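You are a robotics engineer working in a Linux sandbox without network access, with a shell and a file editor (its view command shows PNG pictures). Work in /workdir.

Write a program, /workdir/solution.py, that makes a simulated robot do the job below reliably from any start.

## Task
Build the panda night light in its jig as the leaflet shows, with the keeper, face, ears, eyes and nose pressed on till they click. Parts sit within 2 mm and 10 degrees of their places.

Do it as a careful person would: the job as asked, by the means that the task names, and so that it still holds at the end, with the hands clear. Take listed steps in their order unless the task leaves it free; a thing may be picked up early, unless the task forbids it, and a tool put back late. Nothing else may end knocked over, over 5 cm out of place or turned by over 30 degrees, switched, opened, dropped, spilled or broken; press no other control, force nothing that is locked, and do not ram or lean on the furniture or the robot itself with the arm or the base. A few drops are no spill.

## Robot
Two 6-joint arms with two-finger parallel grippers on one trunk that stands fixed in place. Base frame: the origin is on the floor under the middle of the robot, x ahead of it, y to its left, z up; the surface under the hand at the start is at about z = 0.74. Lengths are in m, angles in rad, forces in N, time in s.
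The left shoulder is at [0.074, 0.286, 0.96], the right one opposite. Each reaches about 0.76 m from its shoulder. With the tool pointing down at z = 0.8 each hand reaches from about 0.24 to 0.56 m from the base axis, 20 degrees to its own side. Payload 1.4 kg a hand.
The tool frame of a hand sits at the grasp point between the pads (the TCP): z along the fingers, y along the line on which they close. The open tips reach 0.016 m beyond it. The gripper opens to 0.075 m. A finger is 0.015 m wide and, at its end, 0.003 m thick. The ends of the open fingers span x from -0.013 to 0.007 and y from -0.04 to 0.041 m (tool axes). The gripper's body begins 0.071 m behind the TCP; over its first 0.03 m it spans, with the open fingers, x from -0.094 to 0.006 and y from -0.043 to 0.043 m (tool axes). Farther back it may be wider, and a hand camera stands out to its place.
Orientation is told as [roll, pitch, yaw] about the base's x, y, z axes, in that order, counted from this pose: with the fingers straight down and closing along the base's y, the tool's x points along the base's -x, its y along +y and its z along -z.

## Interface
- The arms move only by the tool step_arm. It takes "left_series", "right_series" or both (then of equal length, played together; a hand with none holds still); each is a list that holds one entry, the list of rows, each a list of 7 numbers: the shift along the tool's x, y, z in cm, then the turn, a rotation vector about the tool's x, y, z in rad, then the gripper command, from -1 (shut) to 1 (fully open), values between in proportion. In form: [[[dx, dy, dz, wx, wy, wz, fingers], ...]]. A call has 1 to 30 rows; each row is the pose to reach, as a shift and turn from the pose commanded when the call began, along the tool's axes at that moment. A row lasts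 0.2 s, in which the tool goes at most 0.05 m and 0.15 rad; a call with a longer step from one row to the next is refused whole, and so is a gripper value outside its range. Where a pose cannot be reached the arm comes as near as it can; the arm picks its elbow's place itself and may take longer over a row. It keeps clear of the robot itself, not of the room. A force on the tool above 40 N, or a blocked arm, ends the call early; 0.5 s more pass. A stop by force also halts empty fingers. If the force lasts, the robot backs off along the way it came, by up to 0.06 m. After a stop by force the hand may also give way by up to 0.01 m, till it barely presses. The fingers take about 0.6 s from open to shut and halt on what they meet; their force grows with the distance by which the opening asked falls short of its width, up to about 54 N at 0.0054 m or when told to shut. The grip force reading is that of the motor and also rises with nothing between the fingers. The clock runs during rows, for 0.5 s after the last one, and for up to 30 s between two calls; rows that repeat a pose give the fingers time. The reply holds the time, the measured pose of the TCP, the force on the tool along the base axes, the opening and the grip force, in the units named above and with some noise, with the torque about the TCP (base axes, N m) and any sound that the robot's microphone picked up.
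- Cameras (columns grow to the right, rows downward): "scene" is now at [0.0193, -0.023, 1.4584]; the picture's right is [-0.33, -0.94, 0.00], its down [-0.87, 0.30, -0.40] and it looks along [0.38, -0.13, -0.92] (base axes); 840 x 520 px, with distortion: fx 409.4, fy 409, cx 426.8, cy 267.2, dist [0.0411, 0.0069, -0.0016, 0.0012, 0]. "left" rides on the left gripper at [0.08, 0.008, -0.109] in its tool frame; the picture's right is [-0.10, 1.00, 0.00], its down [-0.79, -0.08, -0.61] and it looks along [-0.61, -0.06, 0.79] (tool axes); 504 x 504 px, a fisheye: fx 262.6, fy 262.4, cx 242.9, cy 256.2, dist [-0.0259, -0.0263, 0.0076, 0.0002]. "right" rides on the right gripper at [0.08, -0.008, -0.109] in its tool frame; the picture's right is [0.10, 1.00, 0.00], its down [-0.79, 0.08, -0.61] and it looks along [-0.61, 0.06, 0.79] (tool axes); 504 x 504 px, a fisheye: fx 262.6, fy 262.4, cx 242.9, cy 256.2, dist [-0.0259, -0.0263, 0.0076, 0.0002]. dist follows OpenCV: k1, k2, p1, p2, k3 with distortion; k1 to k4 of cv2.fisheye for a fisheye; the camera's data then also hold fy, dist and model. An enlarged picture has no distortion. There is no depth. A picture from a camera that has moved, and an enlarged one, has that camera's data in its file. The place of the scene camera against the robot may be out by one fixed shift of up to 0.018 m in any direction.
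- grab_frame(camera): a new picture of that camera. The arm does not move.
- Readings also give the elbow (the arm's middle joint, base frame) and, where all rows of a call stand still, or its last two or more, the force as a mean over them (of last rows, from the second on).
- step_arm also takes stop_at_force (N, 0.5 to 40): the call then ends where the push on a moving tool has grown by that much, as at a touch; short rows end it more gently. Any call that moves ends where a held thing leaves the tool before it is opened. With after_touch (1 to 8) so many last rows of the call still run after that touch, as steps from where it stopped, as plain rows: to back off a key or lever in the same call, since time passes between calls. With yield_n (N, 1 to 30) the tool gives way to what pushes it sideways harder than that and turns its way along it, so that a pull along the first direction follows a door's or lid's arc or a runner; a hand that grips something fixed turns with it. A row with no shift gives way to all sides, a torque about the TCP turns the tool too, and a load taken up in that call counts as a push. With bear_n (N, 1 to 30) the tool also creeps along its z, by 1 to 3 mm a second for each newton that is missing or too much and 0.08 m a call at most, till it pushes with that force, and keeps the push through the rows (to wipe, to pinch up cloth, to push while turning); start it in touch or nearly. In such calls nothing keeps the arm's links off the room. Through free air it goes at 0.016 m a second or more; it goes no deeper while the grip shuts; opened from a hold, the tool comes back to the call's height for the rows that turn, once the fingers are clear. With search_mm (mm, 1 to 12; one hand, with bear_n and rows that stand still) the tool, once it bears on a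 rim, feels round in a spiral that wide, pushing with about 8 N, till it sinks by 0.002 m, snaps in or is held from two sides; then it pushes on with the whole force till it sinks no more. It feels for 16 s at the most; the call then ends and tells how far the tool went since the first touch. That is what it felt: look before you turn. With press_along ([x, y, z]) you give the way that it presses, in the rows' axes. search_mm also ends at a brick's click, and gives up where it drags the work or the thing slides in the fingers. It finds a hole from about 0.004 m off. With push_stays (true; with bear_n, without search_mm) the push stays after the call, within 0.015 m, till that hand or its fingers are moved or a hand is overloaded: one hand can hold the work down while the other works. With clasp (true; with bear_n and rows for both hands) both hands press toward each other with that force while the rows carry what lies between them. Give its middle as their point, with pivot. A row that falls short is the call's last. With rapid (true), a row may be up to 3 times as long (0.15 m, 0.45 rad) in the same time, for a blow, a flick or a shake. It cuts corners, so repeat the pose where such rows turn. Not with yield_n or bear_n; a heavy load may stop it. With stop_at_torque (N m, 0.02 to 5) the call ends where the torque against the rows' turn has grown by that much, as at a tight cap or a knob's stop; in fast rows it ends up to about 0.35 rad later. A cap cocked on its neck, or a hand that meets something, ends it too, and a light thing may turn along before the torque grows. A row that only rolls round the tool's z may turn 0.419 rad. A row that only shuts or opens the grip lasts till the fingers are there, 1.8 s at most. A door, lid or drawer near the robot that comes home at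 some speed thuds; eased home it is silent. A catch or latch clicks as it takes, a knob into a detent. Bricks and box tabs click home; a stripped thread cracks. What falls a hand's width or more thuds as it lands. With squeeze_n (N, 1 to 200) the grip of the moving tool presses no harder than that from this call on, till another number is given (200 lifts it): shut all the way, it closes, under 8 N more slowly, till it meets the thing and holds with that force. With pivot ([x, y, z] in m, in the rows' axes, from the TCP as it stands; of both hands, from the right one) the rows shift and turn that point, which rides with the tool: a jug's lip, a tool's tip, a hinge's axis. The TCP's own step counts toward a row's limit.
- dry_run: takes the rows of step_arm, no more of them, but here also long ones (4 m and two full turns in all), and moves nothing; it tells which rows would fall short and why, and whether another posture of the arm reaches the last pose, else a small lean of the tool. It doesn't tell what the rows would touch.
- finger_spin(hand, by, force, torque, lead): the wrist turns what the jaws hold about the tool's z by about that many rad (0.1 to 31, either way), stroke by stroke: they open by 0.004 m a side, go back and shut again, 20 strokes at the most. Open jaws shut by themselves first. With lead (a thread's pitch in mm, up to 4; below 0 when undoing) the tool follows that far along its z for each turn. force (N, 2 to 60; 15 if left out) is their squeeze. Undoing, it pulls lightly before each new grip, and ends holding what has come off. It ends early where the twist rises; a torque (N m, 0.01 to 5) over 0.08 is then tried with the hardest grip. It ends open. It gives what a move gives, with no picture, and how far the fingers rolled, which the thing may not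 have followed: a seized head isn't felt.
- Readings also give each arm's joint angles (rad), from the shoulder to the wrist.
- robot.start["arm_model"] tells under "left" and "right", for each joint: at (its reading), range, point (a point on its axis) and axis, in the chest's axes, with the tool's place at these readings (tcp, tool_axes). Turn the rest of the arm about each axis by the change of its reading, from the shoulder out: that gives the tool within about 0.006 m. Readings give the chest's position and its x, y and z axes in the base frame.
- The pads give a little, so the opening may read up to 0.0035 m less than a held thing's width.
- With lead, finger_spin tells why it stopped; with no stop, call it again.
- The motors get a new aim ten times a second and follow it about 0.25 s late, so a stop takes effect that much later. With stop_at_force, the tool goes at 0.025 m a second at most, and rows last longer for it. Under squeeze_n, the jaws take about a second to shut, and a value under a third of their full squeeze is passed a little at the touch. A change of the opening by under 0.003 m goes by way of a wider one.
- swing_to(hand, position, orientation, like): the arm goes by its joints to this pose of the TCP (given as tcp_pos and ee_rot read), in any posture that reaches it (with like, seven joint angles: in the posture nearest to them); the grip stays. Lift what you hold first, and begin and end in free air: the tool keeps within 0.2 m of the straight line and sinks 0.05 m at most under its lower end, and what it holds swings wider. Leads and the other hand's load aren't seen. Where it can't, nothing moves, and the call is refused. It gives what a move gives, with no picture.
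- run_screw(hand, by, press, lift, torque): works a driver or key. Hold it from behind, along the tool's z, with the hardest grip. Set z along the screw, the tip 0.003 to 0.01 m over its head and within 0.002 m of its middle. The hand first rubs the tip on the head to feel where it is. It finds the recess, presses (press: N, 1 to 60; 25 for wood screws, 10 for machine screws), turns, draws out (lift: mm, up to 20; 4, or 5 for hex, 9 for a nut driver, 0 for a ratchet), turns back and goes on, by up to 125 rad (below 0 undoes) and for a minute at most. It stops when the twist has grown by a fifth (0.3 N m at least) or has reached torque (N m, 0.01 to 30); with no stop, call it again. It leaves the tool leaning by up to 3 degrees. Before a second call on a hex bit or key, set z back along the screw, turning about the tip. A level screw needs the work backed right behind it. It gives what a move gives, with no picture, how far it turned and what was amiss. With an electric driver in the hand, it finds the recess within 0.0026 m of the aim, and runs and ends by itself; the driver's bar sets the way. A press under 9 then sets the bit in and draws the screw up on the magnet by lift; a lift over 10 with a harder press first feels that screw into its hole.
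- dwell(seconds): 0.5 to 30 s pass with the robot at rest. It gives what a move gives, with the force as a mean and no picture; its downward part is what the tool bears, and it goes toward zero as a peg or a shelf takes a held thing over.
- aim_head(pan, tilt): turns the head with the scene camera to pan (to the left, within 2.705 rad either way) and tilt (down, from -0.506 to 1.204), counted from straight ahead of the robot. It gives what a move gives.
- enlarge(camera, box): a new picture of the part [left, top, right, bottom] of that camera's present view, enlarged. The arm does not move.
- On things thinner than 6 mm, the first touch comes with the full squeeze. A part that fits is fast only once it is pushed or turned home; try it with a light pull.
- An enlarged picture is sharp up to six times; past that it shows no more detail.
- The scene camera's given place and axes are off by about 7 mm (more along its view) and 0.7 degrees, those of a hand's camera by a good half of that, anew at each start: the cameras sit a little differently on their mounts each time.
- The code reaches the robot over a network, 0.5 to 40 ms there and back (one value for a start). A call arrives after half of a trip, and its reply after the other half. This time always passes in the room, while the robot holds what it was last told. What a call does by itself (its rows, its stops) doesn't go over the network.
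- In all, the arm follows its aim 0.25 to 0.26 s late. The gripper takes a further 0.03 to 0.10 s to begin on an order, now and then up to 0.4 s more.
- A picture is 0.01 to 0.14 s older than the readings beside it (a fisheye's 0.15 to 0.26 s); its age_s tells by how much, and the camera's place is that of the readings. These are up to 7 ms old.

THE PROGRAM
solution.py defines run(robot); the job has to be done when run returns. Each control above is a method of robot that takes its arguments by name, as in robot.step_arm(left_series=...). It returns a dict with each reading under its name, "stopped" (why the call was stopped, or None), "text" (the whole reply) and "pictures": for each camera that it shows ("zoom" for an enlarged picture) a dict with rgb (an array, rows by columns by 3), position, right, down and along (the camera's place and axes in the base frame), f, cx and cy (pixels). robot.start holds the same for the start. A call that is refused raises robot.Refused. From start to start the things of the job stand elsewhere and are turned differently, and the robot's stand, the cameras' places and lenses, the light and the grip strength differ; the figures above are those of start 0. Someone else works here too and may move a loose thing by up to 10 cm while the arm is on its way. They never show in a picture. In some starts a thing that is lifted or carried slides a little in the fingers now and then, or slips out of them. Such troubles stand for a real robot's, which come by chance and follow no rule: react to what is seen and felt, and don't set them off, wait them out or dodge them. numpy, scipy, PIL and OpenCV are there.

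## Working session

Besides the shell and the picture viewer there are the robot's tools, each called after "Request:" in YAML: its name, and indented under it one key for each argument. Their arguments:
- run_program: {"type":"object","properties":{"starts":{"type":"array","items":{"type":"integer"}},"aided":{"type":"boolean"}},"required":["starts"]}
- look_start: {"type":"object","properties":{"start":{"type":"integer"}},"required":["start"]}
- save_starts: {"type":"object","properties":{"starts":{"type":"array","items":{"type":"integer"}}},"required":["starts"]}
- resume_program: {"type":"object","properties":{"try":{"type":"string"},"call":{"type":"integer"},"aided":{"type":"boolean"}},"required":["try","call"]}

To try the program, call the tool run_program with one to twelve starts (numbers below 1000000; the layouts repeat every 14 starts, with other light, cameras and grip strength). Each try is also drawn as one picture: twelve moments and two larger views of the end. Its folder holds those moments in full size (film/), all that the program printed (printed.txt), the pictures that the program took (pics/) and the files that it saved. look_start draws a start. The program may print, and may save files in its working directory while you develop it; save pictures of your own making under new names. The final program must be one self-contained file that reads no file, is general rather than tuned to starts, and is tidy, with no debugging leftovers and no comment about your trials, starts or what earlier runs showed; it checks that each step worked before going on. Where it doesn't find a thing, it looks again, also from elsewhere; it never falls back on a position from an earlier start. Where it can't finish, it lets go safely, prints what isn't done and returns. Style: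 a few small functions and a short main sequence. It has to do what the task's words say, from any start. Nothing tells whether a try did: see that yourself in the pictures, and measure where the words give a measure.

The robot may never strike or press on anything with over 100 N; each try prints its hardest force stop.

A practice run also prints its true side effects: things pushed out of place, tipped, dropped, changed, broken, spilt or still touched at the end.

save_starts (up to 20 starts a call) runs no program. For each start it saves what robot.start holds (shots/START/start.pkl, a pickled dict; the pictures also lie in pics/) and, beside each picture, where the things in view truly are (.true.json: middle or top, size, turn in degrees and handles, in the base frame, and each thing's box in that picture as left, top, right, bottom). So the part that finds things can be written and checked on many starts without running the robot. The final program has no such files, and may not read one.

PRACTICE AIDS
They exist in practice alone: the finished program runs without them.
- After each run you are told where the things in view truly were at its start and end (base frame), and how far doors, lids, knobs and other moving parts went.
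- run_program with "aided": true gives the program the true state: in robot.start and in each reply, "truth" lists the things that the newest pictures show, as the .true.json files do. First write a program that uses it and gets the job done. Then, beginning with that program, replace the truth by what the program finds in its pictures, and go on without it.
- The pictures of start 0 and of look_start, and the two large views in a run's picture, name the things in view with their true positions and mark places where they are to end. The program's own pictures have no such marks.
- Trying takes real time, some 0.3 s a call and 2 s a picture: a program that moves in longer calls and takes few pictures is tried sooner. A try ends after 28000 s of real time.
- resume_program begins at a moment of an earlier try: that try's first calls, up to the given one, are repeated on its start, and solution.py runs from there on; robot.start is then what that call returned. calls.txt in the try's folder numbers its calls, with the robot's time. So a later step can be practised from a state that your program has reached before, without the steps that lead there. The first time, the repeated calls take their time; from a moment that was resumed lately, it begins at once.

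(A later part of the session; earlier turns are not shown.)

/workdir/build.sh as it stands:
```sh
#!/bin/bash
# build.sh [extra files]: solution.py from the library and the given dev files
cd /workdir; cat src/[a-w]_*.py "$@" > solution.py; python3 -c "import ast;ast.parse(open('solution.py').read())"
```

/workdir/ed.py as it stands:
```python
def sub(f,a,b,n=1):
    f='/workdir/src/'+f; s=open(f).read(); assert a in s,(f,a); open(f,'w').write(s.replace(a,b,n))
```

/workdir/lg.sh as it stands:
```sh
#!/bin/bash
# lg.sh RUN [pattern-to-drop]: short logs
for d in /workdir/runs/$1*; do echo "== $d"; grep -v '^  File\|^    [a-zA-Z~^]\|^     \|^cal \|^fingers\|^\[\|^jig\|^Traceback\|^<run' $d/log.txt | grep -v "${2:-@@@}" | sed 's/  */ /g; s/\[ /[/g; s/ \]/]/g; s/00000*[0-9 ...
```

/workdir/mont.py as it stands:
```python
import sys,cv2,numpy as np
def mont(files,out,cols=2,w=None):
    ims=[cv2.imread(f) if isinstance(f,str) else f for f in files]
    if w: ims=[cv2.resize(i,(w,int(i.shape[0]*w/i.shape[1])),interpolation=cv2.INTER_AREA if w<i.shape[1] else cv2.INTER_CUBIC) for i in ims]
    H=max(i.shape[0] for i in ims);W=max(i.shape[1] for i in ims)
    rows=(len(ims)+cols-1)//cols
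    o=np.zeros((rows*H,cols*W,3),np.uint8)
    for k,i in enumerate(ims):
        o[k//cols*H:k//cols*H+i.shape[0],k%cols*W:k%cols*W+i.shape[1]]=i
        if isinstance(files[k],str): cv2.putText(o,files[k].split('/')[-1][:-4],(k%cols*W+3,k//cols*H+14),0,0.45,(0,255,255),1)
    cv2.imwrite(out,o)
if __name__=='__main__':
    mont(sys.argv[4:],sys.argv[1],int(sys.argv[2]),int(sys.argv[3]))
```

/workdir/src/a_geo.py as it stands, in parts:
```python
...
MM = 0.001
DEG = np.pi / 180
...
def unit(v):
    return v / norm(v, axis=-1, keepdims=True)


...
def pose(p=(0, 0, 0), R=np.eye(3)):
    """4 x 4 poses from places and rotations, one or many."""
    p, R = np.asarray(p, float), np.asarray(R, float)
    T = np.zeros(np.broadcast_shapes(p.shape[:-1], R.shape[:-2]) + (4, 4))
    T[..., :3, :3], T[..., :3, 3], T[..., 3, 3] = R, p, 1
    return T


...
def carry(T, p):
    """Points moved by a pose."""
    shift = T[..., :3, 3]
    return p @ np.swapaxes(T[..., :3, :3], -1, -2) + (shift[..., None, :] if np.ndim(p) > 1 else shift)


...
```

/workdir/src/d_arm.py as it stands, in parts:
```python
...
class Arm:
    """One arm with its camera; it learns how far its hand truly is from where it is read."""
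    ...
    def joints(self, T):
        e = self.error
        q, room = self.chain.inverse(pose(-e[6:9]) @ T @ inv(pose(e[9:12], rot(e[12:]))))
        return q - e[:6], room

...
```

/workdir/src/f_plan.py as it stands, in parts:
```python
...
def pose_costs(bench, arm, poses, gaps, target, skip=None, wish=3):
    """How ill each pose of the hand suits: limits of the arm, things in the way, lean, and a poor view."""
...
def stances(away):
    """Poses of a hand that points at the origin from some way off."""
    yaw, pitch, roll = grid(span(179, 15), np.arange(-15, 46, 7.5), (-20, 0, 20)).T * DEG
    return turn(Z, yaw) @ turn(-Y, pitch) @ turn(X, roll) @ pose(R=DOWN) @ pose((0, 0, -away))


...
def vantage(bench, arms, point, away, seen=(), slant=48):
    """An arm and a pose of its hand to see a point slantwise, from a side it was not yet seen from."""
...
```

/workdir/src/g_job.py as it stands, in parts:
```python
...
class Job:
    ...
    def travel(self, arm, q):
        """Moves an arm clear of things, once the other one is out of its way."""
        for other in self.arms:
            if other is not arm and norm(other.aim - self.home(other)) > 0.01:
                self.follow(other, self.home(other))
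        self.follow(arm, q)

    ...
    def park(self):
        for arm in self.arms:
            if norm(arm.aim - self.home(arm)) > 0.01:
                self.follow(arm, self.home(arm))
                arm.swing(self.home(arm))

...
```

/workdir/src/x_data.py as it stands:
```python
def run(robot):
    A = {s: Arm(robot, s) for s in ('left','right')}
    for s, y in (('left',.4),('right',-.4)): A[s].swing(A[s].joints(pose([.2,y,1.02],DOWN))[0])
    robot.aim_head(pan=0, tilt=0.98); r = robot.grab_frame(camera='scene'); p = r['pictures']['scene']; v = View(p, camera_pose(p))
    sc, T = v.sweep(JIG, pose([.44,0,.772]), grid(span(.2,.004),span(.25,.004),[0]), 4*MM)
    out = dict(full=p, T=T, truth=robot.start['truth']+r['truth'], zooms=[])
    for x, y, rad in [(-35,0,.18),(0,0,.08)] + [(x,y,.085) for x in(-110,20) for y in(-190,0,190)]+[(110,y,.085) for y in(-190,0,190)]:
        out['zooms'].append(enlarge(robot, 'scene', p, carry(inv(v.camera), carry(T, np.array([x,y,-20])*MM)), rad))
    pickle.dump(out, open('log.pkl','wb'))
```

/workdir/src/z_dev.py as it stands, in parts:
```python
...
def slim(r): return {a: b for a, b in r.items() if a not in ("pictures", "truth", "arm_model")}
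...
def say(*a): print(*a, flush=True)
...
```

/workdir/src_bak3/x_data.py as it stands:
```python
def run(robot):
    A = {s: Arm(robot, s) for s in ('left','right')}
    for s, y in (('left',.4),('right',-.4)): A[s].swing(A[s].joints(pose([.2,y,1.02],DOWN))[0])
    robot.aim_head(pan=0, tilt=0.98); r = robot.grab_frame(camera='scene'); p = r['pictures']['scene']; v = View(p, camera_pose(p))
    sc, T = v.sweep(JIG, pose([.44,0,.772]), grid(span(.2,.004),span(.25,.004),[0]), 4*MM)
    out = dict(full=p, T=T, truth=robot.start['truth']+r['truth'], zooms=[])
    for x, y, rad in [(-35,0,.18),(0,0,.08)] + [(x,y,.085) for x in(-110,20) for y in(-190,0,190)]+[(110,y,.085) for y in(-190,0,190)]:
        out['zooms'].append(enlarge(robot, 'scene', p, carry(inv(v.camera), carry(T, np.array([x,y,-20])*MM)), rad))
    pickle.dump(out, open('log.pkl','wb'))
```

View /workdir/m.png

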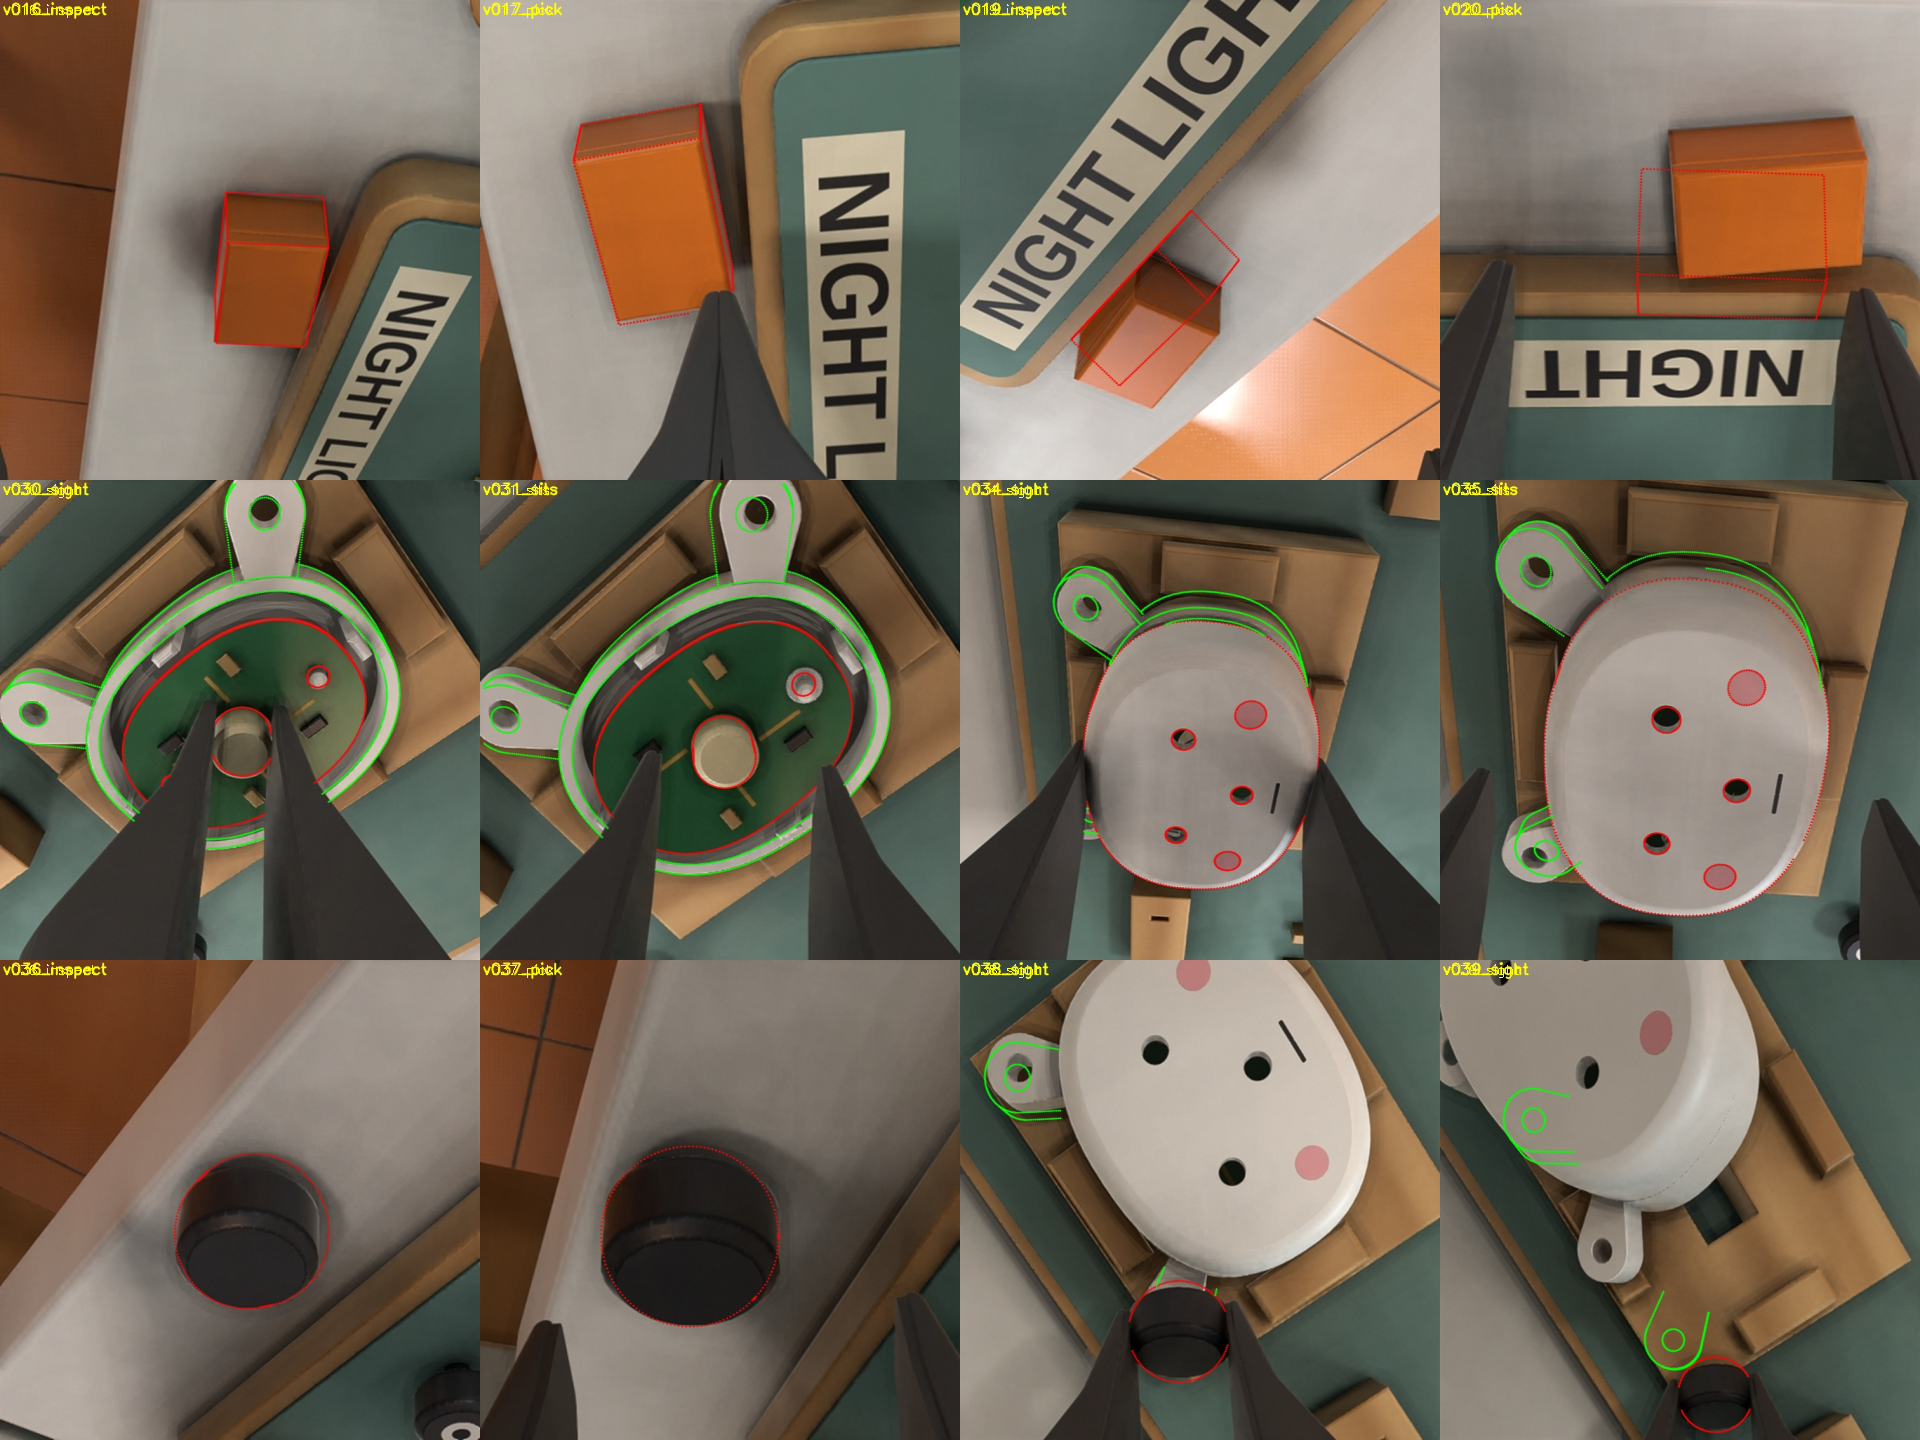

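```bash
cd /workdir; awk '{print substr($0,1,260)}' runs/025_start5/calls.txt | grep -n ' 59[0-9]\.' | head -12; cat tab.py; cat runs/025_start5/printed.txt | tail -5; d=runs/025_start5; e=runs/025_start8; ls $e/*.jpg | tr '\n' ' ' | sed 's/runs.025_start8.//g'; ./lg.sh 025_start8 '^seen\|^  gap\|^  held\|^  sight\|^  press\|PECK\|down' | tail -32
```

```text
187:187 591.4 s step_arm
188:188 593.1 s step_arm
189:189 594.1 s step_arm
190:190 594.1 s enlarge
191:191 595.8 s step_arm
192:192 597.1 s step_arm
193:193 598.9 s step_arm
194:194 598.9 s enlarge
import json,sys,glob
for s in (sys.argv[1:] or range(14)):
    seen={}
    for c in ['scene','left','right']:
        for t in json.load(open(f'shots/{s}/pics/000_{c}.true.json'))['things']:
            seen[(t['name'],tuple(t['centre']))]=t
    print('---',s)
    for k,t in sorted(seen.items()):
        if any(w in k[0] for w in ['panda','night','keeper','mains','circuit']):
            print(f"{k[0]:26s}",t['centre'],t['size'],t['yaw'],t['tilt'],t['foot_top_z'],[x for x in t if x not in('name','centre','size','yaw','tilt','foot_top_z','box')])
                ~~~~~~~~^^^^^^^^^^^^^^^^^^^^^^^^^^^^^^^^^^^^
  File "solution.py", line 830, in cheapest
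    raise Trouble("no way to " + what)
<run_path>.Trouble: no way to lay the ear down

v001_fingers.jpg v002_fingers.jpg v003_inspect.jpg v004_pick.jpg v005_sight.jpg v006_sight.jpg v007_sight.jpg v008_sight.jpg v009_sight.jpg v010_sits.jpg v011_inspect.jpg v012_inspect.jpg v013_pick.jpg v014_inspect.jpg v015_pick.jpg v016_sight.jpg v017_sight.jpg v018_sight.jpg v019_sits.jpg v020_inspect.jpg v021_pick.jpg v022_inspect.jpg v023_pick.jpg v024_inspect.jpg v025_pick.jpg == /workdir/runs/025_start8
inspect left blade [0.61] [8.29 135.82 -0.8] tilt 0
PLAN blade 2.2 left seat lean [7.52 7.5] grip [-0.48 0. 18.97] 0.0058 endtilt 0 t 97.2
 pick 0.88 [-0.35 -0.49 0.31 0.81 0.09 -0.58] 0.0127
 sits 0.87 [-0.12 0.4 -0.29 1.24 -0.57 0.59]
DONE blade 0 178.8
inspect left blade [0.48] [8.7 96.93 -1.04] tilt 0
inspect right blade [0.6] [9.08 98.29 -1.16] tilt 0
PLAN blade 2.2 right seat lean [0.26 0.26] grip [-4. 0. 19.] 0.01 endtilt 0 t 208.4
 pick 0.84 [0.39 1.25 0.49 -0.92 0.22 -0.4] 0.026
 text 236.5 stopped in row 5 (right hand): the held thing left the tool; the commanded pose is now the measured one
TROUBLE the right arm met something
inspect left blade [0.59] [10.42 95.81 -1.15] tilt 0
PLAN blade 2.5 right seat lean [7.49 7.5] grip [-0.48 0. 18.97] 0.0058 endtilt 0 t 247.0
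 pick 0.83 [-1.95 2.76 0.47 -0.23 0.18 -1.5] 0.0127
 sits 0.86 [-0.44 -0.51 -0.03 -0.95 -0.53 -0.19]
DONE blade 0 321.8
inspect left keeper [0.82] [89.63 209. -32.89] tilt 0
PLAN keeper 11.4 left seat lean [0.31 0.26] grip [-4. -0. 18.9] 0.0258 endtilt 0 t 336.3
 pick 0.77 [-3.67 5.39 -0.09 -0.48 0.54 -0.76] 0.0308
TROUBLE the fingers do not get round the keeper
inspect left keeper [0.84] [101.79 210.44 -33.4] tilt 0
PLAN keeper 15.8 left mat lean [7.88 7.5] grip [-4.77 -0. 18.85] 0.0258 endtilt 0 t 411.9
 pick 0.79 [-4.06 4.23 0.23 -0.22 -0.21 -0.45] 0.0308
TROUBLE the fingers do not get round the keeper
inspect left keeper [0.73] [90.72 212.29 -32.99] tilt 0
PLAN keeper 18.9 left seat lean [0.46 0.26] grip [-4. 0. 18.9] 0.0258 endtilt 0 t 499.9
 pick 0.77 [-4.13 5.55 -0.12 -0.88 0.49 -0.82] 0.0308
TROUBLE the fingers do not get round the keeper
```

```bash
cd /workdir; d=runs/025_start5; e=runs/025_start8; python3 mont.py m.png 3 560 $d/v058*.jpg $d/v059*.jpg $d/v029*.jpg $e/v020*.jpg $e/v021*.jpg $e/v023*.jpg; python3 tab.py 5
```

```text
--- 5
black panda ear            [0.273, -0.201, 0.748] [0.022, 0.022, 0.017] 39.0 0 [0.74, 0.757] []
black panda ear            [0.391, 0.139, 0.761] [0.022, 0.022, 0.017] -179.0 0 [0.752, 0.769] []
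flat mains blade           [0.445, 0.041, 0.766] [0.006, 0.01, 0.027] -90.0 0 [0.753, 0.78] []
green circuit board        [0.365, 0.075, 0.766] [0.06, 0.043, 0.012] -90.0 0 [0.76, 0.772] []
night light back shell     [0.441, -0.055, 0.783] [0.085, 0.071, 0.021] -90.0 0 [0.772, 0.793] []
night light work board     [0.4, -0.055, 0.759] [0.44, 0.2, 0.038] -90.0 0 [0.74, 0.778] []
orange pin keeper          [0.287, 0.139, 0.746] [0.026, 0.017, 0.012] 95.0 0 [0.74, 0.752] []
panda eye                  [0.32, -0.204, 0.759] [0.016, 0.016, 0.014] 38.0 0 [0.752, 0.766] []
panda eye                  [0.372, 0.023, 0.759] [0.016, 0.016, 0.014] 180.0 0 [0.752, 0.766] []
pink panda nose            [0.308, -0.248, 0.759] [0.012, 0.012, 0.014] -148.0 0 [0.752, 0.766] []
white panda face           [0.451, -0.164, 0.76] [0.076, 0.06, 0.016] -105.0 0 [0.752, 0.768] []
```

View /workdir/m.png

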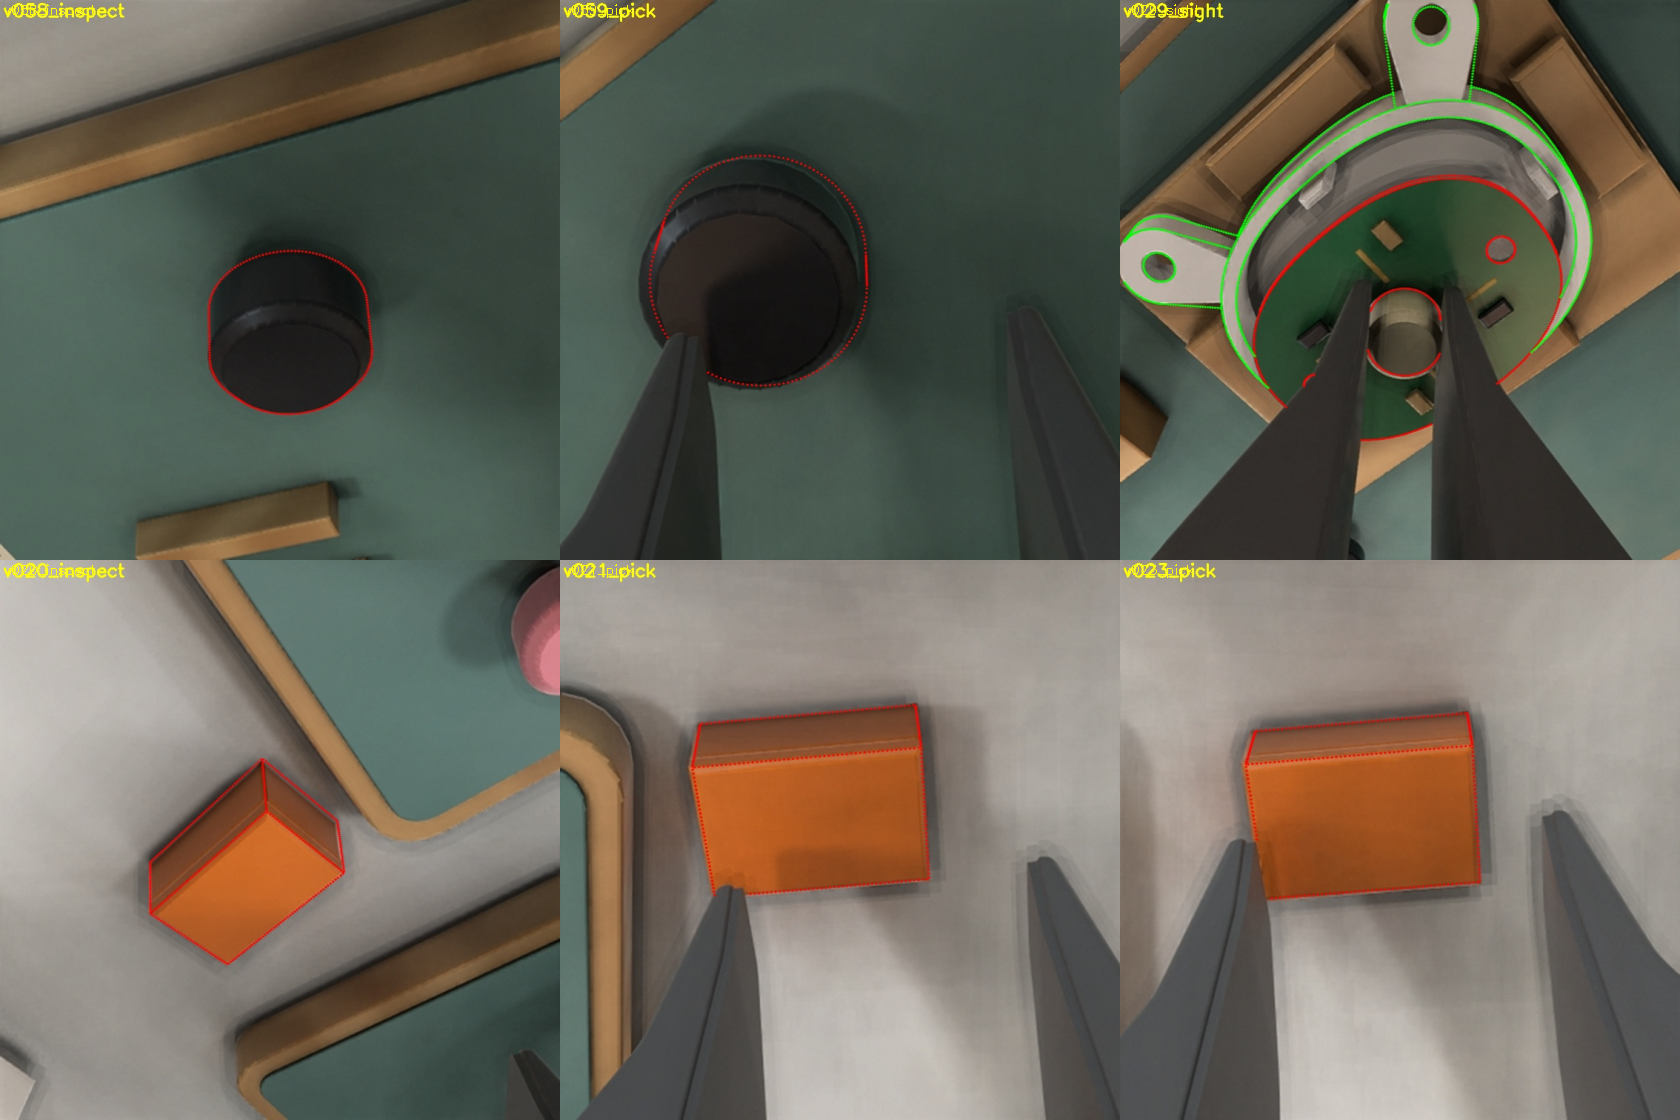

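```bash
cd /workdir; cat > src/x_exp.py <<'EOF'
import sys
def run(robot):
    out = sys.stdout; sys.stdout = open('log.txt', 'w')
    D = dict(cal=[], parts=[], start=slim(robot.start), arm_model=robot.start['arm_model'])
    look0 = Arm.look
    def look(arm, point, radius):
        v = look0(arm, point, radius)
        D['last'] = dict(side=arm.side, q=arm.q.copy(), aim=arm.aim.copy(), picture=v.picture, camera=v.camera, gap=arm.gap, point=point, radius=radius)
        D.setdefault('all', []).append(D['last'])
        return v
    Arm.look = look
    global show
    show = lambda *a: None
    try:
        job = Job(robot); bench = job.bench; jig = bench.jig
        D['cal'] = D.pop('all')
        D.update(jig=jig, leaflet=bench.leaflet, loose=bench.loose, arms={a.side: dict(error=a.error.copy(), mount=a.mount, told=a.told_mount) for a in job.arms})
        job.park()
        truth = robot.grab_frame(camera='scene')['truth']
        truth = truth['things'] if isinstance(truth, dict) else truth
        D['truth'] = truth
        rng = np.random.default_rng(1)
        for arm in job.arms:
            n = 40000
            P = carry(jig, np.c_[rng.uniform(-180, 110, n), rng.uniform(-270, 270, n), rng.uniform(35, 70, n)] * MM)
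            S = stances(0); T = pose(P) @ S[rng.integers(len(S), size=n)]
            cam = T @ arm.mount; j = carry(inv(cam), jig[:3, 3])
            ok = (unit(j)[:, 2] > np.cos(36 * DEG)) & (norm(j, axis=1) < 0.3) & (unit(j)[:, 1] < 0.12)
            T = T[ok]; c = pose_costs(bench, arm, T, 0.075, jig[:3, 3] + Z * 0.02, wish=18); T = T[c < 4]
            Q = arm.joints(T)[0]; chosen = [0]
            for _ in range(11):
                chosen.append(np.argmax(np.min([norm((Q - Q[i]) * [2, 2, 2, 1, 1, .6], axis=1) for i in chosen], 0)))
            chosen = sorted(chosen, key=lambda i: Q[i][0])
            for i in chosen:
                try:
                    job.travel(arm, Q[i]); arm.look(jig[:3, 3], 0.085); D['cal'].append(D['last'])
                except Trouble as t: say('T', t)
            say(arm.side, len(T), arm.reply['time'])
        board = [t for t in truth if 'work board' in t['name']][0]['centre']
        for t in sorted(truth, key=lambda t: t['centre'][1]):
            if not any(w in t['name'] for w in ('panda', 'keeper', 'mains')): continue
            point = jig[:3, 3] + np.array(t['centre']) - [board[0] + 0.035, board[1], 0.772]
            r = max(t['size']) * 0.65; seen = []
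            for k in range(3):
                try:
                    arm, T = vantage(bench, job.arms, point, (0.04 if k < 2 else 0.028) + r * 0.6, seen, slant=48 if k < 2 else 33)
                    job.travel(arm, arm.joints(T)[0]); v = arm.look(point, r + 0.022); seen.append(v.camera[:3, 3])
                    D['parts'].append(dict(D['last'], truth=t, k=k))
                except Trouble as e: say('T', e)
        say('end', arm.reply['time'])
    except Exception:
        traceback.print_exc(file=sys.stdout); print(traceback.format_exc()[-300:], file=out)
    D.pop('all', None)
    pickle.dump(D, open('data.pkl', 'wb'))
EOF
./build.sh src/z_dev.py src/x_exp.py; grep -n "truth" src/x_data.py | head
```

```text
6:    out = dict(full=p, T=T, truth=robot.start['truth']+r['truth'], zooms=[])
```

```bash
cd /workdir; python3 - <<'EOF'
from ed import sub
sub('x_exp.py',"""        truth = truth['things'] if isinstance(truth, dict) else truth
""","""        truth = list({(t['name'], tuple(np.round(t['centre'][:2], 2))): t for t in robot.start['truth'] + truth}.values())
""")
EOF
./build.sh src/z_dev.py src/x_exp.py
```

```text
(no output)
```

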